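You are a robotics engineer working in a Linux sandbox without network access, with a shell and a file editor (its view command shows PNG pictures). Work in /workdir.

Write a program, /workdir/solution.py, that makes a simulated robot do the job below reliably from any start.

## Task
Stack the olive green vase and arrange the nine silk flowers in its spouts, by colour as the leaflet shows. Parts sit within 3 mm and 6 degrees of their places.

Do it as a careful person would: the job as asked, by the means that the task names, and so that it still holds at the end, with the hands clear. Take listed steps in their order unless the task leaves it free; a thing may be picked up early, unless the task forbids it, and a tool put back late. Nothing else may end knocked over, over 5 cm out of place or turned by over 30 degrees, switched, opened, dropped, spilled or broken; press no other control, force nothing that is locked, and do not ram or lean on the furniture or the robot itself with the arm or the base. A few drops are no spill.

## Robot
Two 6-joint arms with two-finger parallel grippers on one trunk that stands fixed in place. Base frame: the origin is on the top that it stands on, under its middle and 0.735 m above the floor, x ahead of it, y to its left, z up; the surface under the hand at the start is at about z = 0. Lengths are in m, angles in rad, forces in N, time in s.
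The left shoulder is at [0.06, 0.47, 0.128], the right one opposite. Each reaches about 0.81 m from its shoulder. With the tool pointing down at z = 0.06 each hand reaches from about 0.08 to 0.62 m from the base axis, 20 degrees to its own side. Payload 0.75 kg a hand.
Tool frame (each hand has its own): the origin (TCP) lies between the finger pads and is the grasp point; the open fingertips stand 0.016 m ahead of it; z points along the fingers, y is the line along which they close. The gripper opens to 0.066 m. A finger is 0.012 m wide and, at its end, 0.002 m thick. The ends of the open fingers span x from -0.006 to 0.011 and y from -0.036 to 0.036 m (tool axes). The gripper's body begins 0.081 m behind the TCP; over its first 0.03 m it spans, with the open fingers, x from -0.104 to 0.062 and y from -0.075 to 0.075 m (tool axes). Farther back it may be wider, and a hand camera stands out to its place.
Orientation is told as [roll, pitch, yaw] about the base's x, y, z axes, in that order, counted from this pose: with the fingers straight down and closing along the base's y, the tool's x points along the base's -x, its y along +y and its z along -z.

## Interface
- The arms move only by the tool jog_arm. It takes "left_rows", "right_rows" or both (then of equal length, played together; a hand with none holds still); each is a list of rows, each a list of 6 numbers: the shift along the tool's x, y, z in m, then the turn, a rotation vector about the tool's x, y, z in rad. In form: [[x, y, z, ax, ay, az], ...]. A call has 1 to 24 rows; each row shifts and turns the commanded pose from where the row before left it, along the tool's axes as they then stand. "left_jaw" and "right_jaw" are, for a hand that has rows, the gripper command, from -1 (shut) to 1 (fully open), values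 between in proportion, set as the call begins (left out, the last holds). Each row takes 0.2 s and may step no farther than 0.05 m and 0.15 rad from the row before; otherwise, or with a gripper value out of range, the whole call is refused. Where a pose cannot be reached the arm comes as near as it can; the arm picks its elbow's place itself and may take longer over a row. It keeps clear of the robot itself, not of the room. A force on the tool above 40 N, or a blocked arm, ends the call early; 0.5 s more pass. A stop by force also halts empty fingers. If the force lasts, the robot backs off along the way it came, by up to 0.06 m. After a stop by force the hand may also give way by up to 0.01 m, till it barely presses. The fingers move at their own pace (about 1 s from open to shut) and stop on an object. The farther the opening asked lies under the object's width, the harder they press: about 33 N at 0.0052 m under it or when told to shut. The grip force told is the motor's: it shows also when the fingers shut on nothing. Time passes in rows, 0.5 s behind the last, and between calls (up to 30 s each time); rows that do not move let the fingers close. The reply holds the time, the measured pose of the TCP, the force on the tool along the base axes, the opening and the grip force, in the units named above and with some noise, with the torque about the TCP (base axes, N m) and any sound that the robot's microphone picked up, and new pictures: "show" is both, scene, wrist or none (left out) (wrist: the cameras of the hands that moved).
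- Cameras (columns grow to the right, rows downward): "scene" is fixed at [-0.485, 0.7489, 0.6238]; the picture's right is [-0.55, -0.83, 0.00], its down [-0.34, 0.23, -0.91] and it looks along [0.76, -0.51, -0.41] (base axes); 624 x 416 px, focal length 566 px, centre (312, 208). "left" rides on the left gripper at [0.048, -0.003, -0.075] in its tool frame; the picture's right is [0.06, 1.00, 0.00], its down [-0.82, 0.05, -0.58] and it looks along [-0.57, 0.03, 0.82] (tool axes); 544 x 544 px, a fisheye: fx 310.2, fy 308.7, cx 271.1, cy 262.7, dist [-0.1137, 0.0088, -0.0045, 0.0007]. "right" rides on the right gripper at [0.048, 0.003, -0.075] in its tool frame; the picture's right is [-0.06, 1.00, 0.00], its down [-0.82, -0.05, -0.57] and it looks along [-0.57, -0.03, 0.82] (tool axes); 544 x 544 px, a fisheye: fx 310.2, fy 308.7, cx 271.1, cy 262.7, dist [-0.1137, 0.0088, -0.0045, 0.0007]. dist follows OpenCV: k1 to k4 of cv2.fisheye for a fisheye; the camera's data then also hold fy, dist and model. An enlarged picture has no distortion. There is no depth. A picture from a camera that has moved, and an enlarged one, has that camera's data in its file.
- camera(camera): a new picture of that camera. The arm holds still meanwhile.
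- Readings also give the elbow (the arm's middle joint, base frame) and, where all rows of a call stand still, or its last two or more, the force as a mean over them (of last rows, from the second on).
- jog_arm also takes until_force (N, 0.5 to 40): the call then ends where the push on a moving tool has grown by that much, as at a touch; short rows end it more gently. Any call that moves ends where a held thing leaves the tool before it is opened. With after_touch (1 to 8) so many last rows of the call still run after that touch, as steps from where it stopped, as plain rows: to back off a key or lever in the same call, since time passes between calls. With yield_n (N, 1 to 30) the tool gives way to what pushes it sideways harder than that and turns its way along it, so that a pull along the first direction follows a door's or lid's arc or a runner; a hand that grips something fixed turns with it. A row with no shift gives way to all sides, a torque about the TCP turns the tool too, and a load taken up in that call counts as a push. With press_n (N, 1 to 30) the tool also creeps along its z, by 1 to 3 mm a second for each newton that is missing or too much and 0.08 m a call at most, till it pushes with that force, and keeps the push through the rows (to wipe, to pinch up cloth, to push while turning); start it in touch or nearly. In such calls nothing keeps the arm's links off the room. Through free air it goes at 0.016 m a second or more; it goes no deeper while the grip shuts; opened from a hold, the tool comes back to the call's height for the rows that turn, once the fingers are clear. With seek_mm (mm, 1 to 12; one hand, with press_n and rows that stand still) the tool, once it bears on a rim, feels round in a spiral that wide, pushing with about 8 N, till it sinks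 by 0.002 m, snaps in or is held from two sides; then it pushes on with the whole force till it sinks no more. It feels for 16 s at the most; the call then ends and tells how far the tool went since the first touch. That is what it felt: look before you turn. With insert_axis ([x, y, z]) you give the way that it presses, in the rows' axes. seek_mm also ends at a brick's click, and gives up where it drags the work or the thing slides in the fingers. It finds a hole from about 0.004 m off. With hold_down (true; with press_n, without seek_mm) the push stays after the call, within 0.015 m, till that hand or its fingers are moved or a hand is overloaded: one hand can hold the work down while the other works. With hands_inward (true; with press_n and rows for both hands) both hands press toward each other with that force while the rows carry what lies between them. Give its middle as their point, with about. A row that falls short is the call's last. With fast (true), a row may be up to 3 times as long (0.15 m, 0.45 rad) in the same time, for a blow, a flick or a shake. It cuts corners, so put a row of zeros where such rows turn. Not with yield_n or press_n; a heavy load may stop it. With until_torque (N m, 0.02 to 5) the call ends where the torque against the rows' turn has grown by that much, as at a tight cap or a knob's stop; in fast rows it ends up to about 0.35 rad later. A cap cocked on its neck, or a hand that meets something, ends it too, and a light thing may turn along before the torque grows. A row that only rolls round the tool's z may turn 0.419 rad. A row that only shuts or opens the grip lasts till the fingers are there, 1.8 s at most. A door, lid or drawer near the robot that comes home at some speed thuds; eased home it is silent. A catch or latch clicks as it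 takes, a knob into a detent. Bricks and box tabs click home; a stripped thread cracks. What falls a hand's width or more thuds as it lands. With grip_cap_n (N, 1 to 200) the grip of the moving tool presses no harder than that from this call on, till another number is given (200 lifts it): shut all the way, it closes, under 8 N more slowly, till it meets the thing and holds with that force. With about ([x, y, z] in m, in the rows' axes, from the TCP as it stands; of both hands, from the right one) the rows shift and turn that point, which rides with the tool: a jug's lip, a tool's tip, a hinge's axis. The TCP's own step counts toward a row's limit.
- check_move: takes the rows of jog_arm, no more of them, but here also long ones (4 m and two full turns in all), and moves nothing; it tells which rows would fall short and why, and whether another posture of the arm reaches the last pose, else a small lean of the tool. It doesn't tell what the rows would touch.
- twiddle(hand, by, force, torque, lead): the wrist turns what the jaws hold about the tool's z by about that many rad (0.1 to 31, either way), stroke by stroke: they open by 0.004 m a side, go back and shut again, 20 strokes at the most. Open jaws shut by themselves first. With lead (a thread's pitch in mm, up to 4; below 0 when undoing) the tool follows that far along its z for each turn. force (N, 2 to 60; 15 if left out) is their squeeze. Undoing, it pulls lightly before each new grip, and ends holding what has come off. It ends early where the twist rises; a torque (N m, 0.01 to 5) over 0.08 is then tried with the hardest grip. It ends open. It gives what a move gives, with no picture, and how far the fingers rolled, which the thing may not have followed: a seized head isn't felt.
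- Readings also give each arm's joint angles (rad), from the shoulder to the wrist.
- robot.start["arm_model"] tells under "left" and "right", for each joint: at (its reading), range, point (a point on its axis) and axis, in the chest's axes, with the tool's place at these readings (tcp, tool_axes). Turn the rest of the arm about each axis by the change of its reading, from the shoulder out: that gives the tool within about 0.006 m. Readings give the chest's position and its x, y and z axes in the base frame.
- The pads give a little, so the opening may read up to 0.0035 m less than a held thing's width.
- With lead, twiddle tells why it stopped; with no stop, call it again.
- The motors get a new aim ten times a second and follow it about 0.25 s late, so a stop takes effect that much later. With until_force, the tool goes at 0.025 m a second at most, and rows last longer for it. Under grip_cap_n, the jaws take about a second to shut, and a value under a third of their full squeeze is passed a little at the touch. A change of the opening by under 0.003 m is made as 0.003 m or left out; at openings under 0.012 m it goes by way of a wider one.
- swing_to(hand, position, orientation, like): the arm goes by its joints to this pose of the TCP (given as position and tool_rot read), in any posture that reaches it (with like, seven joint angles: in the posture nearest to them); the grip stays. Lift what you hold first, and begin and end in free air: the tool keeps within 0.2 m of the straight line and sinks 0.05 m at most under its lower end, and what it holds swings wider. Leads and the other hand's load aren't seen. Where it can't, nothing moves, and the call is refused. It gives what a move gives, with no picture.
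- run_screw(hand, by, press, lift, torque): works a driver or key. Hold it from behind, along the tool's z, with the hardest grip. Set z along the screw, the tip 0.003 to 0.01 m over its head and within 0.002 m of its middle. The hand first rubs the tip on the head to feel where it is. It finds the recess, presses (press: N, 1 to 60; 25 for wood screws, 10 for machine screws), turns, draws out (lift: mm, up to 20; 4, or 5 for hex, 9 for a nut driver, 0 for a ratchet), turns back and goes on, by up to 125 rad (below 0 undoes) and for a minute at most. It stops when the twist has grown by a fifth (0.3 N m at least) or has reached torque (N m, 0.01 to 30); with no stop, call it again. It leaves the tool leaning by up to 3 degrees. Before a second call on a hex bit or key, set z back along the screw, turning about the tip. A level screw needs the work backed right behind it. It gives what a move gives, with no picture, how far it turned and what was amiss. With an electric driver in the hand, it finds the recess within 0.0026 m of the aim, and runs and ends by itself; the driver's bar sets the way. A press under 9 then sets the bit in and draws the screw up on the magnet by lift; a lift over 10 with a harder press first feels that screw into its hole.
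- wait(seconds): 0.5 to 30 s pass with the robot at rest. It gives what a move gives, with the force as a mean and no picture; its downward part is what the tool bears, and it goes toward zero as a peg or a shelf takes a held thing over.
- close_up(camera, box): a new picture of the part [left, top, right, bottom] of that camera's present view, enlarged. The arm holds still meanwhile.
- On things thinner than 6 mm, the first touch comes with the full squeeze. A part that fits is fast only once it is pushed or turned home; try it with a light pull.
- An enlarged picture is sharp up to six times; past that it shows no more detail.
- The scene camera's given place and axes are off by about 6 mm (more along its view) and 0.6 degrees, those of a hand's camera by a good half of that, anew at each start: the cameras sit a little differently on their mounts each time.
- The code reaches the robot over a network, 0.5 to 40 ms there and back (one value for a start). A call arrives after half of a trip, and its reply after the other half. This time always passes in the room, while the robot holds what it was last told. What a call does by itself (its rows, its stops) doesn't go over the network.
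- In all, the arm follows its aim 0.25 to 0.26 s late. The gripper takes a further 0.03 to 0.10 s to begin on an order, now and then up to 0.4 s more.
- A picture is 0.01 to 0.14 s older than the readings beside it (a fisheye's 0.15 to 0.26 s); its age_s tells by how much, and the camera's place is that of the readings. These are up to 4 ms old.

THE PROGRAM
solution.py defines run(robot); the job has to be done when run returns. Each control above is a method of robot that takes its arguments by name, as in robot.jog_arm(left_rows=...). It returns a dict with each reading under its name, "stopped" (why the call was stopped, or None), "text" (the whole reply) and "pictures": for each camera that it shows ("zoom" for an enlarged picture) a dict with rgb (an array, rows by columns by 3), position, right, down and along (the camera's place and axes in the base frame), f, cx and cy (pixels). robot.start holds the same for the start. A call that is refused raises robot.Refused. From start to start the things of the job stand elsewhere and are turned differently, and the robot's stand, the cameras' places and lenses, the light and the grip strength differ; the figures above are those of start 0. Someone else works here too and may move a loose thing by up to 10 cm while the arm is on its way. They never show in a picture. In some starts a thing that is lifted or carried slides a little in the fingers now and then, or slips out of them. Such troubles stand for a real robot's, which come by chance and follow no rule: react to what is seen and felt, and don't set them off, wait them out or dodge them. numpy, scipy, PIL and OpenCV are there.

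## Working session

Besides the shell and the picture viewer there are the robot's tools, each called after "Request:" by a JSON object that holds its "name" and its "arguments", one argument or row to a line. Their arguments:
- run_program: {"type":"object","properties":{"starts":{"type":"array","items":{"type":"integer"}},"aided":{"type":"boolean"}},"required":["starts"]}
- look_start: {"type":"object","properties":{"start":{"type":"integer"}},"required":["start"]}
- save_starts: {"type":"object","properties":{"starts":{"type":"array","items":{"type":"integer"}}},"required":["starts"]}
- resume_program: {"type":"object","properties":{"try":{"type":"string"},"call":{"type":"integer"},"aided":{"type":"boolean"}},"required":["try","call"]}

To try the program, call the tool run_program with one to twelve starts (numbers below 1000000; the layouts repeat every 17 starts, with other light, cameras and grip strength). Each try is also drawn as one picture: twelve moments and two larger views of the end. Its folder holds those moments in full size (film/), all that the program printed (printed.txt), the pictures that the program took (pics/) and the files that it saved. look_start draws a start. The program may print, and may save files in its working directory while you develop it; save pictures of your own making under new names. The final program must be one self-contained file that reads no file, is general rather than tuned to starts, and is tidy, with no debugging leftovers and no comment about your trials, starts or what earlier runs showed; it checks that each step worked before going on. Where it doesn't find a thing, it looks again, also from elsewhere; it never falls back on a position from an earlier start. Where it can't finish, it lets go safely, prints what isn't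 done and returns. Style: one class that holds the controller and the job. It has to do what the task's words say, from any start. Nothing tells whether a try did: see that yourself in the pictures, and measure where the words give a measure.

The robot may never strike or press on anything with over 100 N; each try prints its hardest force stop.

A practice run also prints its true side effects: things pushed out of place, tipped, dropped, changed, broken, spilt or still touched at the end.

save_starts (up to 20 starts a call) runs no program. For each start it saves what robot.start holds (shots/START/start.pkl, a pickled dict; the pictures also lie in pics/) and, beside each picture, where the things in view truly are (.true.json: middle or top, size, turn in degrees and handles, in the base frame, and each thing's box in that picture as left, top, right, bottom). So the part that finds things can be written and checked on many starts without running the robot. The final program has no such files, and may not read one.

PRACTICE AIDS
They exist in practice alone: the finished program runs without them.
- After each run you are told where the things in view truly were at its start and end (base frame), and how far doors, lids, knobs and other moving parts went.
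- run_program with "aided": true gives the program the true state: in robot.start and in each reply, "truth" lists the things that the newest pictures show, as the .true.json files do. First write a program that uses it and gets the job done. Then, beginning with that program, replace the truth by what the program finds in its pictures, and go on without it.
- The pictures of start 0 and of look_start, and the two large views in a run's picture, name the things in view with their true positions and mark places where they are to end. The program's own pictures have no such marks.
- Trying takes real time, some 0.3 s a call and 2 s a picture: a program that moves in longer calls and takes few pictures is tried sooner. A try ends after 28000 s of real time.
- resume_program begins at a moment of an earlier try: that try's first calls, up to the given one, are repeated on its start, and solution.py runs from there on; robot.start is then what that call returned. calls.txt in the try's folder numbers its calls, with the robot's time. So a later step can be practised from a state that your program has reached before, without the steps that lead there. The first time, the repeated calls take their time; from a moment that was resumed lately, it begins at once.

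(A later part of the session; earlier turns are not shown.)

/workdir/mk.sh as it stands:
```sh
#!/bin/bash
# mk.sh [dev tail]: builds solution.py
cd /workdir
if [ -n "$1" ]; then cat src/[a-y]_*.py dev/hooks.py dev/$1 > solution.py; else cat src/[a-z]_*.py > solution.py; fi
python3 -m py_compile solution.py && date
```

```bash
cd /workdir && cat src/f_see.py src/g_plan.py
```

```text
    # ------------------------------------------------------------ looking

    def camera(self, arm):
        return self.tool(arm) @ arm.mount

    def look(self, arm, points=None, margin=16):
        """A picture from a hand, enlarged around points of the base frame if any are given."""
        if points is None:
            picture = self.robot.camera(camera=arm.name)['pictures'][arm.name]
        else:
            seen = carry(inverse(self.camera(arm)), points)
            pixels = project(arm.lens, seen[unit(seen)[:, 2] > min(0.62, unit(seen)[:, 2].max() - 0.1)])
            low = np.clip(pixels.min(0) - margin, 8, arm.lens.size - 108)
            high = np.clip(pixels.max(0) + margin, low + 100, arm.lens.size - 8)
            box = [int(value) for value in (*low, *high)]
            picture = self.robot.close_up(camera=arm.name, box=box)['pictures']['zoom']
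        view = view_of(picture)
        view.camera, view.arm, view.angles = self.camera(arm), arm, arm.angles.copy()
        view.opening = arm.opening
        return view

    def screens(self, view, ignore=()):
        """What may hide things in a view, as (shape, pose in the base frame) pairs."""
        found = [(thing.part.shape, thing.frame) for thing in self.things(ignore)]
        tool, load = view.camera @ inverse(view.arm.mount), view.arm.load
        found.append((fingers(view.opening, whole=True), tool))
        if load and not any(load.thing is other for other in ignore):
            found.append((load.part.shape, tool @ load.frame))
        return found

    def viewpoint(self, arm, target, swing, dip, distance):
        """The tool pose that shows a point between and ahead of the fingers.

        The line of sight is swung from the shoulder's direction and dips by these degrees.
        """
        level = turn(UP * swing * DEG) @ unit((target - arm.chain.points[1]) * [1, 1, 0])
        sight = level * np.cos(dip * DEG) - UP * np.sin(dip * DEG)
        axes = axes_along(sight, -UP) @ turn([0, 0.3, 0])
        return pose(target - sight * distance - axes @ arm.mount[:3, 3], axes)

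    def go_and_see(self, arm, target, swing, dip, distance):
        """Bring a free hand's camera to a viewpoint above the kit; False if it cannot get there."""
        tool = self.viewpoint(arm, np.asarray(target, float), swing, dip, distance)
        if arm.load or tool[2, 3] < 0.18 or self.room(arm, tool, self.obstacles(arm, other_arm=False)) < 20 * MM:
            return False
        self.make_room(arm)
        return self.travel(arm, tool, opening=FULL_OPENING, needed=False) is not None

    def fit_camera(self, arm):
        """Find where the camera sits on its hand from the sight of the fingertips."""
        tips = carry(self.tool(arm), [[x, y, 0.016] for x in (0.016, -0.02) for y in (-0.05, 0.05)])
        view = self.look(arm, tips)
        guesses = [shifted(inverse(arm.mount), UP * depth * MM) for depth in (-8, -4, 0, 4, 8)]
        fit = max((track(view, fingers(arm.opening), guess, stiffness_of(5, 5, 5, 0.1, 0.1, 0.1),
                         search=45, reaches=(14, 9, 6, 4, 3, 2.5)) for guess in guesses),
                  key=lambda fit: fit.match)
        if fit.match > arm.mount_match:
            arm.mount, arm.mount_match = inverse(fit.frame), fit.match

    def find_part(self, view, part, body, stance=np.eye(4), slack=1.0, ignore=()):
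        """Search a view for a part that stands or lies about in some stance; its pose or None."""
        standing = stance[2, 2] > 0.5
        height, screens = BOARD_TOP + carry(stance, UP * part.middle)[2], self.screens(view, ignore)
        places = [place for place in green_places(view, height, part.patch)
                  if all(length(place - thing.frame[:2, 3]) > thing.part.width + standing * part.width
                         for thing in self.things(ignore))
                  and not hidden(screens, view.camera[:3, 3], np.r_[place, height])]
        yaws = np.arange(0, 90, 15) if standing else np.arange(0, 360, 8)
        guesses = [upright(place, yaw * DEG) @ stance for place in places[:8] for yaw in yaws]
        tilt = 1 + 2 * slack
        stiffness = (stiffness_of(25, 25, 3 + 9 * slack, tilt, tilt, 10) if standing
                     else stiffness_of(6, 15, 15, 8, 2, 3, pivot=part.middle))
        fit = best_fit(view, body, guesses, stiffness, screens, reach=25 * MM, keep=4)
        if not good(fit, 0.55):
            return None
        view = self.look(view.arm, carry(fit.place, body.points), margin=20)
        fit = best_fit(view, body, self.turned(fit.place, (0, -8, 8)), stiffness,
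                       self.screens(view, ignore), reach=8 * MM, persist=2)
        if not good(fit, 0.68) or fit.count < 60:
            return None
        if standing:
            return upright(fit.place[:3, 3], yaw_of(fit.place))
        return fit.place if abs(carry(fit.place, UP * part.middle)[2] - height) < 22 * MM else None

    def handy_first(self):
        """The arms, first the one that is away from its place of rest."""
        return sorted(self.arms, key=lambda arm: -self.strayed(arm))

    def sweep(self):
        """Look over the work area from ever more viewpoints, giving a view from each."""
        rounds = [((0.29, 0.12, 0, 72), (0.33, 0.25, -30, 66)),
                  ((0.22, 0.2, 10, 62), (0.38, 0.22, 15, 62), (0.2, 0.1, -20, 80)),
                  ((0.3, 0.1, -45, 58), (0.3, 0.1, 45, 58), (0.42, 0.0, 0, 62), (0.3, 0.38, -20, 75))]
        for viewpoints in rounds:
            for arm in self.handy_first():
                for x, y, swing, dip in viewpoints:
                    if self.go_and_see(arm, [x, arm.side * y, 0.05], -arm.side * swing, dip, 0.33):
                        yield self.look(arm)

    def circle(self, height, distance):
        """Go round the vase with one hand's camera after the other, giving the arm at each stop."""
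        for arm in self.handy_first():
            for swing, dip in ((0, 62), (-50, 42), (-15, 36), (25, 38), (55, 52)):
                middle = carry(self.base.frame, UP * height)
                if self.go_and_see(arm, middle, arm.side * swing, dip, distance):
                    yield arm

    def find_base(self):
        """Search for the base with whatever is stacked on it; its pose."""
        body, ignore = self.stack()[0], [self.base] + [slot.thing for slot in self.slots]
        for view in self.sweep():
            frame = self.find_part(view, BASE, body, ignore=ignore)
            if frame is not None:
                return frame
        raise self.Setback('the vase base was not found')

    def calibrate(self):
        """Find the base, view it from many postures, and fit the joints' offsets to that."""
        for arm in self.arms:
            self.fit_camera(arm)
        self.base = self.new_thing(BASE, self.find_base())
        sightings = []
        for arm in self.circle(BASE.middle, 0.265):
            if arm.mount_match < 0.9:
                self.fit_camera(arm)
            view = self.look(arm, carry(self.base.frame, BASE.shape.points), margin=28)
            fit = best_fit(view, BASE.shape, self.turned(self.base.frame, (0, -6, 6)),
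                           stiffness_of(15, 15, 12, 3, 3, 5), self.screens(view, [self.base]),
                           reach=35 * MM, keep=3, persist=4)
            if good(fit, 0.72):
                sightings.append((arm, view.angles, fit.frame))
                self.fit_offsets(sightings)
        if min(sum(seen[0] is arm for seen in sightings) for arm in self.arms) < 2:
            raise self.Setback('the vase base was not seen well enough')

    @staticmethod
    def turned(frame, degrees):
        return [spun(frame, angle) for angle in degrees]

    def fit_offsets(self, sightings):
        """Fit the joints' offsets and the base's place to all sightings of the base."""
        def misses(values):
            base = upright(values[12:14], values[15], values[14])
            out = [values[:12] / np.tile(OFFSET_SPREAD, 2), [(values[14] - BOARD_TOP) / MM]]
            for arm, angles, frame in sightings:
                offset = values[:6] if arm is self.arms[0] else values[6:12]
                out.append(twist_between(tool_at(arm.chain, angles + offset),
                                         base @ inverse(arm.mount @ frame))
                           / np.repeat([1.5 * MM, 0.5 * DEG], 3))
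            return np.hstack(out)

        start = np.r_[self.arms[0].offset, self.arms[1].offset, self.base.frame[:3, 3],
                      yaw_of(self.base.frame)]
        values = least_squares(misses, start, loss='soft_l1', f_scale=2, x_scale=0.01, ftol=1e-4).x
        self.arms[0].offset, self.arms[1].offset = values[:6], values[6:12]
        self.base.frame = upright(values[12:14], values[15])

    def new_thing(self, part, frame, in_holder=True, hue=None):
        """A thing as it is found; once it is set into the vase it has a slot."""
        holder = None
        if part.holder and in_holder:
            holder = Record(part=part.holder, frame=frame)
            self.holders = [holder] + [other for other in self.holders
                                       if length(other.frame[:2, 3] - frame[:2, 3]) > 25 * MM]
        return Record(part=part, frame=frame, holder=holder, slot=None, quality=0.0, colour=None,
                      hues=[] if hue is None else [hue])

    @staticmethod
    def relocate(thing, frame):
        thing.frame = frame
        if thing.holder:
            thing.holder.frame = frame

    def note_flowers(self, view):
        """Add the flowers in a view whose heads stand on stems in holders, or place them better."""
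        for hue, place in flower_heads(view, BOARD_TOP + HEAD_HEIGHT):
            steepness = unit(view.camera[:3, 3] - np.r_[place, BOARD_TOP + HEAD_HEIGHT])[2]
            known = [thing for thing in self.things() if length(thing.frame[:2, 3] - place) < 35 * MM]
            if steepness < 0.54 or any(not (thing.holder and thing.hues)
                                       or abs(np.mean(thing.hues) - hue) > 0.5 for thing in known):
                continue
            fit = best_fit(view, FLOWER.standing, [upright(place, yaw * DEG) for yaw in range(0, 90, 10)],
                           stiffness_of(6, 6, 1.5, 0.4, 0.4, 8), self.screens(view, known),
                           reach=9 * MM, keep=3)
            if not good(fit, 0.72) or fit.count < 19:
                continue
            frame = upright(fit.place[:3, 3], yaw_of(fit.place))
            if not known:
                known = [self.new_thing(FLOWER, frame)]
                self.items += known
            known[0].hues.append(hue)
            quality = fit.match ** 2 * fit.count * steepness
            if quality > known[0].quality:
                known[0].quality = quality
                self.relocate(known[0], frame)

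    def name_colours(self):
        """Tell the loose flowers' colours by their hues; of a full set of marigolds, by their order."""
        flowers = sorted((thing for thing in self.loose() if thing.hues), key=lambda t: np.mean(t.hues))
        for flower in flowers:
            flower.colour = min(HUES, key=lambda name: abs(HUES[name] - np.mean(flower.hues)))
        marigolds = [flower for flower in flowers if flower.colour != 'white']
        wanted = sorted((slot.colour for slot in self.slots
                         if not slot.thing and slot.colour in ('yellow', 'orange')), key=HUES.get)
        if len(wanted) == len(marigolds):
            for flower, colour in zip(marigolds, wanted):
                flower.colour = colour

    def missing(self):
        """An open slot for each kind of thing of which too few have been found."""
        def count(group, slot):
            return sum(one.part is slot.part and one.colour == slot.colour for one in group)

        slots = [slot for slot in self.slots if not slot.thing]
        return list({(slot.part.name, slot.colour): slot for slot in slots
                     if count(slots, slot) > count(self.loose(), slot)}.values())

    def survey(self, fallen):
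        """Look for what the open slots lack, standing as it was laid out, or also fallen over."""
        for view in self.sweep():
            self.note_flowers(view)
            self.name_colours()
            for slot in self.missing():
                part = slot.part
                body = part.shape if fallen else part.standing
                frame = None if part is FLOWER else self.find_part(view, part, body, slack=0)
                if frame is None and fallen:
                    frame = self.find_part(view, part, body, part.lying)
                if frame is not None:
                    self.items.append(self.new_thing(part, frame, not fallen, HUES.get(slot.colour)))
                    self.name_colours()
            if not self.missing():
                self.lost = []
                return
        self.setbacks += 3
        raise self.Setback('not found: ' + ', '.join(map(self.name_of, self.missing())))

    @staticmethod
    def name_of(slot):
        return f"{slot.colour or 'the'} {slot.part.name}"

    def forget(self, thing):
        """Have a loose thing searched for anew; till it is found, the arms avoid its old place."""
        if not thing.slot:
            self.items = [other for other in self.items if other is not thing]
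            self.lost.append(thing)

    # ------------------------------------------------------------ planning

    def make_slots(self):
        """The places to fill, in the base's frame and in the leaflet's steps.

        The base's marigolds go by the diagonals as seen from the robot: yellow far left and
        near right, orange far right and near left.
        """
        tier = lifted(BASE_SOCKET, -TIER.depth)
        neck = lifted(tier @ TIER_SOCKET, -NECK.depth)
        places = [(2, BASE_SOCKET, TIER, None), (3, tier @ TIER_SOCKET, NECK, None),
                  (4, neck @ NECK_MOUTH, FLOWER, 'orange')]
        places += [(5, tier @ mouth, FLOWER, 'white') for mouth in TIER_MOUTHS]
        for mouth in BASE_MOUTHS:
            ahead, left, _ = self.base.frame[:3, :3] @ mouth[:3, 3]
            places.append((6, mouth, FLOWER, 'yellow' if ahead * left > 0 else 'orange'))
        slots = []
        for step, mouth, part, colour in places:
            sag = turn([0, STEM_SAG * (mouth[2, 2] < 0.99), 0])
            rest = lifted(mouth, -part.depth / 2) @ lifted(pose(axes=sag), -part.depth / 2)
            slots.append(Record(step=step, seat=lifted(mouth, -part.depth), rest=rest, part=part,
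                                colour=colour, thing=None, checked=False, redone=0))
        return slots

    def settle(self, frame):
        """Take the base to stand at a pose, and with it all that sits in it."""
        self.base.frame = frame
        for slot in self.slots:
            if slot.thing:
                slot.thing.frame = frame @ slot.rest

    def worth(self, arm, tools, obstacles, opening, floor):
        """How good a row of tool poses is, by the room around the arm and the ease of its joints.

        After setbacks, chance has a say too, so that the next try differs from the last.
        """
        postures = [solve_arm(arm.chain, tool) for tool in tools]
        if any(posture is None for posture in postures) or np.ptp(postures, axis=0).max() > 1:
            return -np.inf
        ease = self.ease(arm, postures)
        gap = self.clearance(arm, postures, obstacles, opening, floor=floor).min() if ease > 0 else 0
        if gap < 2 * MM:
            return -np.inf
        twist = np.abs(np.array(postures)[:, [3, 5]]).max(0).sum()
        stretch = max(1.25 - postures[0][2], 0)
        return (np.log(min(gap, 22 * MM) / (22 * MM)) + 2.5 * min(ease, 0.4) - 0.12 * twist
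                - 1.5 * stretch + self.dice.normal() * 0.08 * max(self.setbacks - 1, 0))

    @staticmethod
    def way_up(frame):
        """The direction in which a part is lifted from a pose."""
        return frame[:3, 2] if frame[2, 2] > 0.5 else UP

    def spins(self, arm, part, frame, grasp, obstacles):
        """The turns about a part's axis at which it can be taken from a pose or set there.

        Gives (worth, degrees) pairs, the best first.
        """
        within = carry(inverse(frame), obstacles[:, :3])
        obstacles = obstacles[(length(within[:, :2]) > 8 * MM) | (within[:, 2] > 60 * MM)]
        floor = min(BOARD_TOP, carry(frame, part.shape.points)[:, 2].min())
        options = []
        for spin in part.spins:
            tool = spun(frame, spin) @ grasp
            tools = [tool, lifted(tool, -part.approach),
                     shifted(tool, self.way_up(frame) * (part.lift + 15 * MM))]
            options.append((self.worth(arm, tools, obstacles, part.opening, floor), spin))
        return sorted((option for option in options if option[0] > -np.inf), reverse=True)

    def loose(self):
        return [thing for thing in self.items if not thing.slot]

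    @staticmethod
    def grasps(part, things):
        return part.grasps if all(thing.frame[2, 2] > 0.5 for thing in things) else part.low_grasps

    def spins_to_take(self, arm, thing, grasp, later=False):
        """Turns for a thing, now or later, when the other loose things are gone."""
        obstacles = self.obstacles(arm, self.loose() if later else [thing], False)
        return self.spins(arm, thing.part, thing.frame, grasp, obstacles)

    def spins_to_set(self, arm, slot, grasp, thing=None):
        """Turns for a slot, now for a thing or else later, when it is the last of its step."""
        balls = [balls_at(self.base.frame @ other.rest, other.part) for other in self.slots
                 if not thing and other is not slot and other.step <= slot.step and not other.thing]
        balls.append(self.obstacles(arm, [thing] if thing else self.loose(), False))
        return self.spins(arm, slot.part, self.base.frame @ slot.seat, grasp, np.vstack(balls))

    def share_out(self, part, colour):
        """For each arm, the open slots and the loose things of a kind that it is to deal with."""
        slots = [slot for slot in self.slots
                 if not slot.thing and slot.part is part and slot.colour == colour]
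        things = [thing for thing in self.loose() if thing.part is part and thing.colour == colour]
        ways = [(arm, grasp) for arm in self.arms for grasp in self.grasps(part, things)]
        takes = [[top_worth(self.spins_to_take(arm, thing, grasp, later=True)) for arm, grasp in ways]
                 for thing in things]
        sets = [[top_worth(self.spins_to_set(arm, slot, grasp)) for arm, grasp in ways] for slot in slots]
        worths = np.array(sets)[:, None] + np.reshape(takes, (-1, len(ways)))
        pairs = [(ways[worths[i, j].argmax()][0], slots[i], things[j])
                 for i, j in zip(*linear_sum_assignment(-worths.max(2)))]
        return [(arm, [slot for who, slot, _ in pairs if who is arm],
                 [thing for who, _, thing in pairs if who is arm]) for arm in self.arms]

    def choose(self, step):
        """The easiest next move of a step: slot, thing, arm and grasp."""
        choices = []
        kinds = {slot.colour: slot.part for slot in self.slots if slot.step == step and not slot.thing}
        for colour, part in kinds.items():
            for arm, slots, things in self.share_out(part, colour):
                slots = [slot for slot in slots if slot.step == step]
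                for grasp in self.grasps(part, things) if slots else ():
                    worths = [top_worth(self.spins_to_take(arm, thing, grasp)) for thing in things]
                    thing = things[int(np.argmax(worths))]
                    choices += [(max(worths) + top_worth(self.spins_to_set(arm, slot, grasp, thing)),
                                 slot, thing, arm, grasp) for slot in slots]
        return self.easiest(choices)

    def easiest(self, choices):
        worth, *choice = max(choices, key=lambda choice: choice[0], default=[HOPELESS])
        if worth < HOPELESS / 2:
            raise self.Setback('no hand can get at the next part')
        return choice
```

```bash
cd /workdir && cat src/h_job.py src/i_main.py src/z_run.py
```

```text
    # ------------------------------------------------------------ taking a thing

    def locate(self, arm, thing, slack):
        """Look at a thing where it stands or lies and put its pose right; slack is in mm."""
        body = thing.part.standing if thing.holder else thing.part.shape
        view = self.look(arm, carry(thing.frame, body.points[body.points[:, 2] < 0.1]),
                         margin=12 + 5 * slack)
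        turns = (0, -8, 8) if slack > 3 else (0,)
        tilt = 1 if thing.frame[2, 2] > 0.99 else 2
        fit = best_fit(view, body, self.turned(thing.frame, turns),
                       stiffness_of(slack, slack, slack, tilt, tilt, 5, pivot=thing.part.middle),
                       self.screens(view, [thing]), reach=3 * slack * MM, persist=slack // 3)
        if not good(fit, 0.6):
            raise self.Setback(f'the {thing.part.name} is not where it was')
        self.relocate(thing, fit.place)

    def grasp(self, arm, thing, grasp):
        """Bring the fingers around a thing and shut them; gives its pose in the tool's frame."""
        part = thing.part

        def aim(spin, back=0.0):
            return lifted(spun(thing.frame, spin) @ grasp, -back)

        self.make_room(arm)
        spins = [spin for _, spin in self.spins_to_take(arm, thing, grasp)[:4]]
        spin = spins[self.travel(arm, *(aim(spin, part.approach) for spin in spins),
                                 opening=part.opening)]
        self.locate(arm, thing, 6)
        self.glide(arm, aim(spin, part.approach - 10 * MM), point=PAD)
        arm.way_out = aim(spin, part.approach)
        self.locate(arm, thing, 2)
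        for _ in range(3):
            self.glide(arm, aim(spin), point=PAD, within=1.3 * MM)
            self.locate(arm, thing, 2)
            if length(carry(self.tool(arm), PAD) - carry(aim(spin), PAD)) < 1.8 * MM:
                break
        held = inverse(self.tool(arm)) @ spun(thing.frame, spin)
        self.set_jaws(arm, 0.0, rows=4)
        if not self.grips(arm, part):
            raise self.Setback(f'the fingers missed the {part.name}')
        return held

    def take(self, slot, thing, arm, grasp):
        """Grasp a thing for a slot and lift it clear."""
        try:
            held = self.grasp(arm, thing, grasp)
        except self.Setback:
            self.forget(thing)
            raise
        pivot = carry(grasp, PAD)[2]
        held[1, 3] -= carry(held, UP * pivot)[1]
        astray = thing.frame[2, 2] < 0.99 or bool(thing.part.holder and not thing.holder)
        slot.thing = thing.slot = thing.holder = None
        arm.load = Record(thing=thing, part=thing.part, slot=slot, seat=slot.seat, pivot=pivot,
                          origin=self.tool(arm) @ held, frame=held, given=held, error=np.zeros(3),
                          doubtful=astray, examined=False, tries=0)
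        arm.way_out = shifted(self.tool(arm), self.way_up(thing.frame) * thing.part.lift)
        self.glide(arm, arm.way_out, 8 * MM, within=3 * MM)
        if not astray:
            self.check_load(arm)

    @staticmethod
    def grips(arm, part):
        return 0.35 * part.thickness < arm.opening < part.thickness + 8 * MM

    def check_grip(self, arm):
        if not self.grips(arm, arm.load.part):
            raise self.Setback(f'the {arm.load.part.name} has slipped from the fingers')

    def load_points(self, arm):
        points = arm.load.part.shape.points
        return carry(self.tool(arm) @ arm.load.frame, points[points[:, 2] < 0.095])

    def fit_load(self, view, frame, load, screens):
        """The fit of a load that should be close to a pose."""
        if load.part is FLOWER:
            return find_tip(view, frame, load.pivot, screens)
        return best_fit(view, load.part.shape, [frame], stiffness_of(1, 1.5, 1, 1.5, 1, 3, pivot=load.pivot),
                        screens, reach=3 * MM)

    def check_load(self, arm):
        """See that the load sits in the fingers as it did, and put its pose a little right."""
        self.check_grip(arm)
        load, view, tool = arm.load, self.look(arm, self.load_points(arm)), self.tool(arm)
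        fit = self.fit_load(view, tool @ load.given, load, self.screens(view, [load.thing]))
        if good(fit, 0.6):
            load.frame = inverse(tool) @ fit.place
            load.doubtful = length((load.frame - load.given)[[0, 2], 3]) > 2.5 * MM
        else:
            load.doubtful = not load.examined
        if load.doubtful:
            raise self.Setback(f'the {load.part.name} may have shifted in the fingers')

    def showings(self, arm):
        """Pairs of poses in which the other hand's camera sees the load from its side, the best first."""
        other, found = self.other(arm), []
        obstacles = self.obstacles(arm, other_arm=False)
        for x, y, z, dip in itertools.product((0.26, 0.33, 0.4), (-0.18, -0.09, 0, 0.09, 0.18),
                                              (0.2, 0.26, 0.33), (50, 40, 30)):
            spot = np.array([x, y, z])
            viewer = self.viewpoint(other, spot, 0, dip, 0.23)
            sight = unit(spot - (viewer @ other.mount)[:3, 3])
            ahead = unit((spot - arm.chain.points[1]) * [1, 1, 0]) - 0.8 * UP
            across = np.cross(sight, ahead)
            axes = axes_along(ahead - sight * (ahead @ sight), -across * np.sign(across[2]))
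            tool = pose(spot - axes @ PAD, axes)
            gap = min(self.room(arm, tool, obstacles), self.room(other, viewer, obstacles))
            if gap > 25 * MM:
                found.append((min(gap, 45 * MM) / MM + dip + self.dice.normal(), tool, viewer))
        return [entry[1:] for entry in sorted(found, key=lambda entry: -entry[0])]

    def show(self, arm):
        """Hold the load up before the other hand's camera; gives that camera's view."""
        other, poses = self.other(arm), self.showings(arm)[:3]
        self.make_room(arm)
        self.travel(other, poses[self.travel(arm, *(tool for tool, _ in poses))][1], opening=FULL_OPENING)
        self.check_grip(arm)
        points = np.vstack([self.load_points(arm), carry(self.tool(arm), fingers(arm.opening).points)])
        return self.look(other, points, margin=35)

    def examine(self, arm):
        """Measure anew how the load sits in the fingers, first from the side, then with its own camera."""
        load, view = arm.load, self.show(arm)
        screens = self.screens(view)
        fit = best_fit(view, fingers(arm.opening), [self.tool(arm)], stiffness_of(5, 1, 5, 0.3, 1, 0.3),
                       screens + [(load.part.shape, self.tool(arm) @ load.frame)], reach=14 * MM)
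        tool = fit.place if good(fit, 0.6) else self.tool(arm)
        screens.append((fingers(arm.opening, whole=True), tool))
        grip = lifted(tool @ load.given, load.pivot)
        guesses = [lifted(grip @ pose(axes=turn([0, swing * DEG, 0])), slide * MM - load.pivot)
                   for swing in range(-48, 49, 6) for slide in (-10, 0, 10)]
        fit = best_fit(view, load.part.shape, guesses, stiffness_of(5, 0.3, 6, 0.3, 5, 3, pivot=load.pivot),
                       screens, reach=8 * MM, keep=5)
        fit = fit and self.fit_load(view, fit.place, load, screens)
        if not good(fit, 0.55):
            raise self.Setback(f'the {load.part.name} cannot be made out in the fingers')
        load.frame = inverse(tool) @ fit.place
        view = self.look(arm, self.load_points(arm))
        fit = self.fit_load(view, self.tool(arm) @ load.frame, load, self.screens(view, [load.thing]))
        if good(fit, 0.6):
            load.frame = inverse(self.tool(arm)) @ fit.place
        load.given, load.error, load.doubtful, load.examined = load.frame, np.zeros(3), False, True

    def put_back(self, arm):
        """Set the load down where it was taken."""
        load = arm.load
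        tool, way = load.origin @ inverse(load.frame), self.way_up(load.origin)
        self.make_room(arm)
        self.travel(arm, shifted(tool, way * load.part.lift))
        arm.way_out = self.tool(arm)
        for height in np.linspace(load.part.lift, 0, 9):
            self.glide(arm, shifted(tool, way * height))
            if (self.tool(arm) - tool)[:3, 3] @ way > height + 7 * MM:
                break
        self.release(arm)

    # ------------------------------------------------------------ setting it in

    def stack(self, without=None):
        """The shape of the vase as far as it is stacked, and the things that make it up."""
        stacked = [slot for slot in self.slots
                   if slot.thing and slot.thing is not without and slot.part is not FLOWER]
        body = shape(BASE.pieces + sum((placed(slot.seat, slot.part.pieces) for slot in stacked), []))
        return body, [self.base] + [slot.thing for slot in stacked]

    def sight_vase(self, arm, slot, slack, points):
        """Look at a slot and some more points and put the vase's pose right; the view, or None."""
        body, members = self.stack(without=slot.thing)
        mouth = carry(slot.seat, UP * slot.part.depth)
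        near = body.points[length(body.points - mouth) < slot.part.around + 6 * slack * MM]
        view = self.look(arm, np.vstack([carry(self.base.frame, near), points]))
        fit = best_fit(view, body, [self.base.frame],
                       stiffness_of(slack, slack, slack, slack / 4, slack / 4, slack / 2, pivot=mouth[2]),
                       self.screens(view, members), reach=3 * slack * MM, persist=slack // 2)
        if good(fit, 0.6):
            self.settle(fit.place)
            return view

    def sight_slot(self, arm, slack):
        """Look at the slot that the load is meant for."""
        if not self.sight_vase(arm, arm.load.slot, slack, self.load_points(arm)):
            self.base_moved = True
            raise self.Setback('the vase is not where it was')

    def foot(self, arm):
        """Where the load's foot is in the frame of its seat."""
        load = arm.load
        return carry(inverse(self.base.frame @ load.seat) @ self.tool(arm) @ load.frame, load.error)

    def aim_foot(self, arm, point):
        """The tool pose that has the load in line with its seat and its foot at a point."""
        load = arm.load
        return self.base.frame @ load.seat @ pose(point - load.error) @ inverse(load.frame)

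    def hover(self, arm, aside):
        """Steer the load's foot to a point just over the mouth of its slot."""
        part = arm.load.part
        for _ in range(4):
            self.glide(arm, self.aim_foot(arm, np.r_[aside, part.depth + 5 * MM]),
                       point=arm.load.frame[:3, 3], within=0.8 * part.play)
            self.sight_slot(arm, 2)
            if length(self.foot(arm)[:2] - aside) < part.play:
                break

    def lower(self, arm, aside):
        """Lower the load along its slot till it is held up, which gives True, or well past its seat.

        In the mouth it pushes on a little longer, and gives way to what guides it.
        """
        axis, foot = (self.base.frame @ arm.load.seat)[:3, 2], self.foot(arm)
        goal, friction = np.r_[aside, foot[2]], np.inf
        while foot[2] > -9 * MM:
            before, bias = foot, arm.bias.copy()
            entering = foot[2] > arm.load.part.depth - 10 * MM
            goal[2] -= 4.5 * MM if foot[2] > 7 * MM else 3 * MM
            self.glide(arm, self.aim_foot(arm, goal), step=30 * MM, learn=0.3)
            self.check_grip(arm)
            foot, friction = self.foot(arm), min(friction, arm.force @ axis)
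            behind, push = foot[2] - goal[2], arm.force @ axis - friction
            if behind > 2.5 * MM:
                arm.bias = bias
                goal[:2] += 0.7 * entering * (foot - goal)[:2]
            strain = max(push / (9 if entering else 5.5), behind / ((10 if entering else 7) * MM))
            if strain > (1 if before[2] - foot[2] < 1.5 * MM else 1.7):
                return True
        return False

    def set_in(self, arm):
        """Bring the load over its slot, thread it in and push it home.

        A picture tells least about the distance along the line of sight; where the foot meets
        the rim instead, the height at which it does so tells that.
        """
        load, slot, part = arm.load, arm.load.slot, arm.load.part
        above = UP * (part.depth + 28 * MM)
        self.make_room(arm)
        seats = [spun(slot.seat, spin) for _, spin in
                 self.spins_to_set(arm, slot, inverse(load.frame), load.thing)[:4]]
        load.seat = seats[self.travel(arm, *(self.base.frame @ seat @ pose(above) @ inverse(load.frame)
                                             for seat in seats))]
        for aside in ASIDES:
            self.check_load(arm)
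            self.sight_slot(arm, 6)
            arm.way_out = self.aim_foot(arm, above)
            self.hover(arm, aside)
            held_up, foot = self.lower(arm, aside), self.foot(arm)
            if held_up and foot[2] < 0.45 * part.depth:
                return self.release(arm)
            self.glide(arm, self.aim_foot(arm, above + foot * [1, 1, 0]))
            if not held_up:
                break
            sight_line = unit(-carry(inverse(load.frame), arm.mount[:3, 3]))
            beyond = np.clip((part.depth - 1.5 * MM - foot[2]) / sight_line[2], -5 * MM, 5 * MM)
            load.error = load.error + beyond * sight_line
        load.doubtful = True
        raise self.Setback(f'the {part.name} does not go in')

    def deliver(self, arm):
        """Go on with a load; one that keeps giving trouble is put back, to be taken afresh."""
        self.check_grip(arm)
        arm.load.tries += 1
        if arm.load.tries > 4:
            return self.put_back(arm)
        if arm.load.doubtful:
            self.examine(arm)
        self.set_in(arm)

    def release(self, arm):
        """Let go and draw back. At its slot the load is taken to be in it, elsewhere to be lost."""
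        load = arm.load
        at_slot = length(self.foot(arm)[:2]) < 15 * MM and self.foot(arm)[2] < load.part.depth + 35 * MM
        self.slacken(arm)
        self.set_jaws(arm, load.part.opening, rows=3)
        if at_slot:
            load.slot.thing, load.slot.checked, load.thing.slot = load.thing, False, load.slot
            self.settle(self.base.frame)
        self.forget(load.thing)
        arm.load = None
        if arm.way_out is not None:
            arm.way_out = lifted(self.tool(arm), -load.part.approach)
            self.glide(arm, arm.way_out, 16 * MM)

    # ------------------------------------------------------------ checking

    def height_in(self, arm, slot):
        """How far above its seat a thing sits: infinite if it is not there, None if that can't be seen."""
        part, thing = slot.part, slot.thing
        view = self.sight_vase(arm, slot, 5, carry(thing.frame, part.shape.points))
        fit = view and best_fit(view, part.shape, [lifted(thing.frame, up * MM) for up in (0, 4, 8, 14, 22)],
                                stiffness_of(1, 1, 3, 3, 3, 3, pivot=part.depth / 2),
                                self.screens(view, [thing]), reach=5 * MM, keep=5)
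        if not fit or fit.count < 16:
            return None
        if fit.match < 0.45:
            return np.inf
        if fit.match > 0.6 and (part is not FLOWER or fit.found[fit.points[:, 2] > 71 * MM].sum() > 2):
            return (inverse(self.base.frame @ slot.seat) @ fit.place)[2, 3]

    def inspect(self, slots):
        """Make sure that things sit in their slots, looking from elsewhere while in doubt."""
        for slot in slots:
            slot.heights = []
        at_hand = [arm for arm in self.arms if arm.way_out is not None]
        for arm in itertools.chain(at_hand, self.circle(0.14, 0.32)):
            for slot in slots:
                height = None if slot.checked else self.height_in(arm, slot)
                if height is not None:
                    slot.heights.append(height)
                    slot.checked = height < SEATED
            self.settle(upright(self.base.frame[:2, 3], yaw_of(self.base.frame)))
            if all(slot.checked or len(slot.heights) > 2 for slot in slots):
                break
        for slot in slots:
            if not slot.checked and len(slot.heights) > 1 and slot.redone < 3:
                return self.put_right(slot, min(slot.heights))
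            slot.checked = True
        self.setbacks = 0

    def put_right(self, slot, height):
        """Take a thing that stands proud out of its slot again; one that is not there is lost."""
        thing = slot.thing
        slot.redone += 1
        if height == np.inf:
            slot.thing = thing.slot = None
            self.forget(thing)
            raise self.Setback(f'{self.name_of(slot)} is not in its place')
        thing.frame = lifted(thing.frame, height)
        self.take(slot, thing, *self.easiest(
            [(top_worth(self.spins_to_take(arm, thing, grasp)), arm, grasp)
             for arm in self.arms for grasp in slot.part.grasps]))

    # ------------------------------------------------------------ the whole job

    def back_off(self):
        """After a setback, leave close quarters the way the hands came."""
        for arm in self.arms:
            if arm.load and not self.grips(arm, arm.load.part):
                self.release(arm)
            elif arm.shut and not arm.load:
                self.set_jaws(arm, max(arm.opening + 10 * MM, FLOWER.opening), rows=3)
            if arm.way_out is not None:
                self.glide(arm, arm.way_out)

    def find_base_again(self):
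        """Search for the vase; of its four alike turns, take the one nearest to the last."""
        frame = self.find_base()
        turned_by = wrapped(4 * (yaw_of(frame) - yaw_of(self.base.frame))) / 4
        self.settle(upright(frame[:2, 3], yaw_of(self.base.frame) + turned_by))
        self.base_moved = False

    def advance(self):
        """Do the next thing that the job needs; False when there is none."""
        loaded = [arm for arm in self.arms if arm.load]
        unchecked = [slot for slot in self.slots if slot.thing and not slot.checked]
        steps = [slot.step for slot in self.slots if not slot.thing]
        if not self.slots:
            self.calibrate()
            self.slots = self.make_slots()
        elif self.base_moved:
            self.find_base_again()
        elif loaded:
            self.deliver(loaded[0])
        elif unchecked:
            self.inspect(unchecked)
        elif self.missing():
            self.survey(fallen=bool(self.lost) or self.setbacks > 1)
        elif steps:
            self.take(*self.choose(min(steps)))
        elif not self.looked_over:
            self.make_room()
            self.looked_over = True
            for slot in self.slots:
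                slot.checked = slot.part is not FLOWER
        else:
            return False
        return True

    def attempt(self, action):
        """Run an action; False if it met with a setback."""
        try:
            action()
        except (self.Setback, self.robot.Refused) as trouble:
            print('Setback:', trouble)
            self.setbacks += 1
            return False
        return True

    def work(self):
        while self.setbacks < MOST_SETBACKS and self.advance():
            pass

    def run(self):
        """Do the job, leave the hands empty and clear, and tell what is not done."""
        for _ in range(4 * MOST_SETBACKS):
            if self.attempt(self.work):
                break
            self.attempt(self.back_off) or self.attempt(self.back_off)
        for arm in self.arms:
            if arm.load and not self.attempt(lambda: self.put_back(arm)) and arm.load:
                self.attempt(lambda: self.release(arm))
        self.attempt(self.make_room) or self.attempt(self.make_room)
        undone = [f'{self.name_of(slot)} (step {slot.step})' for slot in self.slots
                  if not (slot.thing and slot.checked)]
        if undone or not self.slots:
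            print('Not done:', ', '.join(undone) or 'everything')
        else:
            print('The vase is stacked and the nine flowers are arranged.')


def run(robot):
    Florist(robot).run()
```

```bash
cd /workdir && cat dev/hooks.py dev/t5.py dev/t7.py dev/ck.py dev/off.py dev/ed.py
```

```text
# ======== development hooks (not part of the final program)
import pickle, time, os
np.set_printoptions(precision=1, suppress=True, linewidth=220)
LOG = open('log.txt', 'w')
T0 = time.time()
CALLS = [0]
VIEWS = []; LOADS = []; TRUTHS = []
SENDS = []
VERBOSE = False
def log(*a):
    print('%4d %4.0fs' % (CALLS[0], time.time() - T0), *a, file=LOG, flush=True)
class Spy:
    def __init__(s, r): s._r = r; s.start = r.start; s.Refused = r.Refused; s.last = r.start; s.truth = None
    def __getattr__(s, n):
        f = getattr(s._r, n)
        def call(**k):
            CALLS[0] += 1
            r = f(**k)
            if 'time' in r: s.last = r
            if r.get('truth') and r.get('pictures'):
                s.truth = r['truth']; TRUTHS.append((CALLS[0], r['truth']))
            if r.get('stopped'): log('STOPPED', n, r['stopped'])
            return r
        return call
_track = track
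def track(view, body, frame, stiffness, screens=(), *a, **k):
    fit = _track(view, body, frame, stiffness, screens, *a, **k)
    if hasattr(view, 'fits'): view.fits.append((body, frame, fit.frame, fit.match, fit.count, screens, stiffness))
    return fit
def flush_views():
    os.makedirs('v', exist_ok=True)
    for v in VIEWS:
        im = (255 * (v.rgb[..., ::-1] / 255.) ** 0.7).astype(np.uint8).copy()
        best = {}
        for f in v.fits:
            key = (len(f[0].points), tuple(np.round(f[2][:3, 3] / 0.05)))
            if key not in best or f[3] > best[key][3]: best[key] = f
        for k, (body, f0, f1, m, n, screens, _) in enumerate(best.values()):
            e = outline(v.lens, body, f1, screens)
            px, _ = on_picture(v.lens, e, f1)
            for p, g in zip(px, e.green): im[int(round(p[1])), int(round(p[0]))] = (255, 0, 255) if g else (255, 255, 0)
            if len(px): cv2.putText(im, '%.2f' % m, tuple(np.clip(px.mean(0), 12, 500).astype(int)), 0, 0.45, (0, 255, 255), 1)
        cv2.putText(im, '%d %s' % (v.call, v.arm.name if v.arm else 'scene'), (4, 14), 0, 0.5, (0, 255, 255), 1)
        cv2.imwrite('v/%04d.jpg' % v.call, im, [cv2.IMWRITE_JPEG_QUALITY, 92])
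        pickle.dump(dict(rgb=cv2.imencode('.png', v.rgb)[1], lens=v.lens, camera=v.camera, opening=v.opening, arm=v.arm and v.arm.name, mount=v.arm and v.arm.mount,
                         fits=[(len(f[0].points),) + f[1:5] + f[6:] for f in v.fits]), open('v/%04d.pkl' % v.call, 'wb'))
    VIEWS.clear()
def flush_all():
    flush_views(); pickle.dump(SENDS, open('sends.pkl', 'wb')); pickle.dump(TRUTHS, open('truths.pkl', 'wb'))
class Dev(Florist):
    def look(self, *a, **k):
        flush_views()
        v = super().look(*a, **k); v.fits = []; v.call = CALLS[0]; VIEWS.append(v)
        return v
    def follow(self, arm, postures, **k):
        q0 = self.posture(arm)
        super().follow(arm, postures, **k)
        e = twist_between(tool_at(arm.chain, postures[-1]), self.tool(arm))
        if VERBOSE: log('  move', arm.name[0], len(postures), 'd%.0f' % (length(tool_at(arm.chain, q0)[:3, 3] - self.tool(arm)[:3, 3]) * 1e3), 'err', e[:3] * 1e3, 'dq', np.round((postures[-1] - q0) * 1e3).astype(int), 'qerr', np.round((self.posture(arm) - postures[-1]) * 1e3).astype(int), 'o%.1f' % (arm.opening * 1e3))
    def send(self, arm, commands, *a, **k):
        try: super().send(arm, commands, *a, **k)
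        finally:
            L = self.robot.last
            SENDS.append(dict(call=CALLS[0], arm=arm.name, command=arm.command.copy(), angles=arm.angles.copy(), F=L[arm.name + '_wrist_force'], M=L[arm.name + '_torque'], commands=np.array(commands), bias=np.copy(arm.bias), chain=arm.chain, t=L['time'], opening=arm.opening, text=L.get('text', '') if 'sound' in L.get('text', '') else ''))
    def sight_slot(self, arm, *a):
        try: return super().sight_slot(arm, *a)
        finally: log('  SIGHT', show(inverse(self.base.frame @ arm.load.seat) @ self.tool(arm) @ arm.load.frame), last_matches(), truth(self, arm.load))
    def lower(self, arm, *a):
        r = super().lower(arm, *a); log('  LOWERED', r, self.foot(arm) * 1e3, 'err', arm.load.error * 1e3, 'F', self.robot.last[arm.name + '_wrist_force']); return r
    def locate(self, arm, thing, *a):
        try: super().locate(arm, thing, *a)
        finally: log('  LOCATE', show(thing.frame), last_matches(), truth(self, at=carry(thing.frame, UP * thing.part.middle), far=True) if thing.frame[2, 2] < 0.99 else '')
    def check_load(self, arm):
        L = arm.load; g = L.given
        try: super().check_load(arm)
        finally: log('  MOVED' if L.doubtful else '  LOAD', held_text(L, g), '->', held_text(L, L.frame), last_matches(), 'o%.1f' % (arm.opening * 1e3))
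    def examine(self, arm):
        L = arm.load; g = L.frame
        try: super().examine(arm)
        finally: log('  EXAMINED', held_text(L, g), '->', held_text(L, L.frame), last_matches())
    def show(self, arm):
        v = super().show(arm); log('  SHOWN', truth(self, arm.load, far=True), show(self.tool(arm) @ arm.load.frame)); return v
    def take(self, slot, thing, arm, grasp):
        self.checkpoint()
        log('CHOSE', slot.step, arm.name, slot.colour, 'slot', slot.seat[:3, 3] * 1e3, 'thing', thing.frame[:3, 3] * 1e3)
        super().take(slot, thing, arm, grasp)
    def height_in(self, arm, slot):
        r = super().height_in(arm, slot)
        log('  CHECK', slot.step, arm.name, r if r is None else '%.1f' % (r * 1e3), last_matches(), truth(self, at=carry(self.base.frame @ slot.seat, UP * slot.part.middle))); return r
    def calibrate(self):
        super().calibrate(); log('CAL', show(self.base.frame), [a.offset / DEG for a in self.arms], [round(float(a.mount_match), 2) for a in self.arms])
    def survey(self, fallen):
        try: super().survey(fallen)
        finally: log('SURVEY', fallen, ' '.join('%s%s' % ((t.colour or t.part.name[5:])[:2], (t.frame[:2, 3] * 1e3).round().astype(int).tolist()) for t in self.loose()))
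    def find_part(self, view, part, *a, **k):
        r = super().find_part(view, part, *a, **k)
        if self.setbacks and (r is not None or view is not VIEWS[-1]): log('  FIND', part.name, r is not None and show(r), last_matches())
        return r
    def attempt(self, action):
        def logged():
            try: action()
            except (self.Setback, self.robot.Refused) as e:
                log('SETBACK', e, '| sound' if 'sound' in self.robot.last.get('text', '') else ''); self.checkpoint()
                if self.setbacks >= STOP_AT_SETBACK: raise KeyboardInterrupt
                raise
        return super().attempt(logged)
    def checkpoint(self):
        p = Pk(open('ck%d.pkl' % CALLS[0], 'wb')); p.dump({k: v for k, v in self.__dict__.items() if k != 'robot'}); None
STOP_AT_SETBACK = 4
def held_text(L, F): return 'pad %s lean %.1f side %.1f' % ((carry(F, UP * L.pivot) - PAD) * 1e3, np.arccos(-F[2, 2]) / DEG, F[1, 2] / DEG)
def go(f):
    try:
        f.run(); log('END', f.setbacks, [s.step for s in f.slots if not (s.thing and s.checked)])
    except KeyboardInterrupt: log('HALT')
    except Exception:
        import traceback; log(traceback.format_exc()); print('CRASH')
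    finally: flush_all()
PARTS = dict(BASE=BASE, TIER=TIER, NECK=NECK, FLOWER=FLOWER, FH=FLOWER_HOLDER, NH=NECK_HOLDER)
class Pk(pickle.Pickler):
    def persistent_id(s, o): return next((k for k, v in PARTS.items() if v is o), None)
class Up(pickle.Unpickler):
    def persistent_load(s, k): return PARTS[k]
def resume(robot, run, call):
    f = Dev.__new__(Dev); f.robot = Spy(robot); f.__dict__.update(Up(open('/workdir/runs/%s/ck%d.pkl' % (run, call), 'rb')).load()); CALLS[0] = call
    return f
def last_matches(n=3):
    best = {}
    for f in VIEWS[-1].fits if VIEWS else ():
        if f[3] >= best.get(len(f[0].points), (0,))[0]: best[len(f[0].points)] = f[3:5]
    return ' '.join('%.2f/%d' % b for b in best.values())
TRUTH0 = {}
def truth(f, load=None, at=None, far=False):
    if load: at = carry([f.tool(a) for a in f.arms if a.load is load][0] @ load.frame, UP * load.part.middle)
    t = f.robot.truth
    if not t: return ''
    t = t['things'] if isinstance(t, dict) else t
    return ' | '.join('%s %s z%s y%.0f t%s' % (x['name'][-4:], (np.array(x['centre']) * 1e3).round().astype(int).tolist(), [round(1e3 * z) for z in x['foot_top_z']], x['yaw'], x.get('tilt')) for x in t
                      if x['name'] not in ('leaflet', 'flower kit board') and (far or np.hypot(x['centre'][0] - .252, x['centre'][1] + .028) < 0.15)
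                      and (at is None or length(np.array(x['centre']) - at) < 0.028))
def show(f):
    return '%s yaw %.1f tilt %.1f' % ((f[:3, 3] * 1e3).round(1), yaw_of(f) / DEG, np.arccos(min(1, f[2, 2])) / DEG)
def run(robot):
    go(Dev(Spy(robot)))
# fault injection: drops with a sideways swing
class Faulty(Dev):
    dropped = set()
    def set_in(self, arm):
        L = arm.load
        if L.slot.step not in self.dropped and L.slot.step in (3, 4):
            self.dropped.add(L.slot.step)
            t = shifted(self.tool(arm), np.array([0.0, 0, 0.02]) + (np.array([0.09, 0.09, 0]) if L.slot.step == 3 else np.array([0.07, -0.2, 0.05])))
            self.travel(arm, t @ pose(axes=turn([0, 0.5 * (L.slot.step == 3), 0])))
            self.set_jaws(arm, 0.03, 3); self.set_jaws(arm, 0, 4); log('DROPPED')
            self.check_grip(arm)
        super().set_in(arm)
    def take(self, slot, *a):
        if slot.step == 5: raise KeyboardInterrupt
        super().take(slot, *a)
def run(robot):
    go(Faulty(Spy(robot)))
exec(open('/workdir/dev/off.py').read())
import time
PARTS = dict(BASE=BASE, TIER=TIER, NECK=NECK, FLOWER=FLOWER, FH=FLOWER_HOLDER, NH=NECK_HOLDER)
class Up(pickle.Unpickler):
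    def persistent_load(s, k): return PARTS[k]
def ck(run, call):
    f = Florist.__new__(Florist); f.__dict__.update(Up(open('/workdir/runs/%s/ck%d.pkl' % (run, call), 'rb')).load()); return f
def show(f): return '%s yaw %.1f tilt %.1f' % ((f[:3, 3] * 1e3).round(1), yaw_of(f) / DEG, np.arccos(min(1, f[2, 2])) / DEG)
# offline harness
import glob, pickle, sys, os
src = ''.join(open(f).read() for f in sorted(glob.glob('/workdir/src/[a-y]_*.py')))
exec(compile(src, 'all_src', 'exec'))
np.set_printoptions(precision=1, suppress=True, linewidth=200)
TRUE = [('white',.158,.269),('white',.251,.289),('white',.458,-.301),('white',.458,-.205),('yellow',.281,.198),('yellow',.362,-.229),('orange',.344,.309),('orange',.373,.218),('orange',.292,-.336)]
def load(p):
    d = pickle.load(open(p, 'rb'))
    rgb = cv2.imdecode(d['rgb'], 1)
    pic = dict(rgb=rgb, f=1, cx=0, cy=0, right=[1,0,0], down=[0,1,0], along=[0,0,1], position=[0,0,0])
    v = view_of(pic); v.lens = d['lens']; v.camera = d['camera']; v.opening = d['opening']; v.d = d; v.name = os.path.basename(p)[:-4]
    v.tool = v.camera @ inverse(d['mount']) if d['arm'] else None
    return v
def draw(v, items, scale=1, gamma=0.7):
    im = (255 * (v.rgb[..., ::-1] / 255.) ** gamma).astype(np.uint8)
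    im = cv2.resize(im, None, fx=scale, fy=scale, interpolation=cv2.INTER_CUBIC)
    for body, frame, screens in items:
        e = outline(v.lens, body, frame, screens)
        px, _ = on_picture(v.lens, e, frame)
        for p, g in zip((px + .5) * scale - .5, e.green): im[int(round(p[1])), int(round(p[0]))] = (255, 0, 255) if g else (255, 255, 0)
    return im
def sub(path, old, new, count=1):
    s = open(path).read()
    assert s.count(old) >= 1, (path, old)
    open(path, 'w').write(s.replace(old, new) if count == 0 else s.replace(old, new, count))
def between(path, a, b, new):
    s = open(path).read()
    i = s.index(a); j = s.index(b, i) if b else len(s)
    open(path, 'w').write(s[:i] + new + s[j:])
```

```bash
cd /workdir && ./mk.sh t5.py && ls runs | tail -8 && nproc
```

```text
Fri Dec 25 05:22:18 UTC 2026
026_start35
027_start3
028_start36
028_start37
029_start36
029_start37
030_start36
030_start38
2
```

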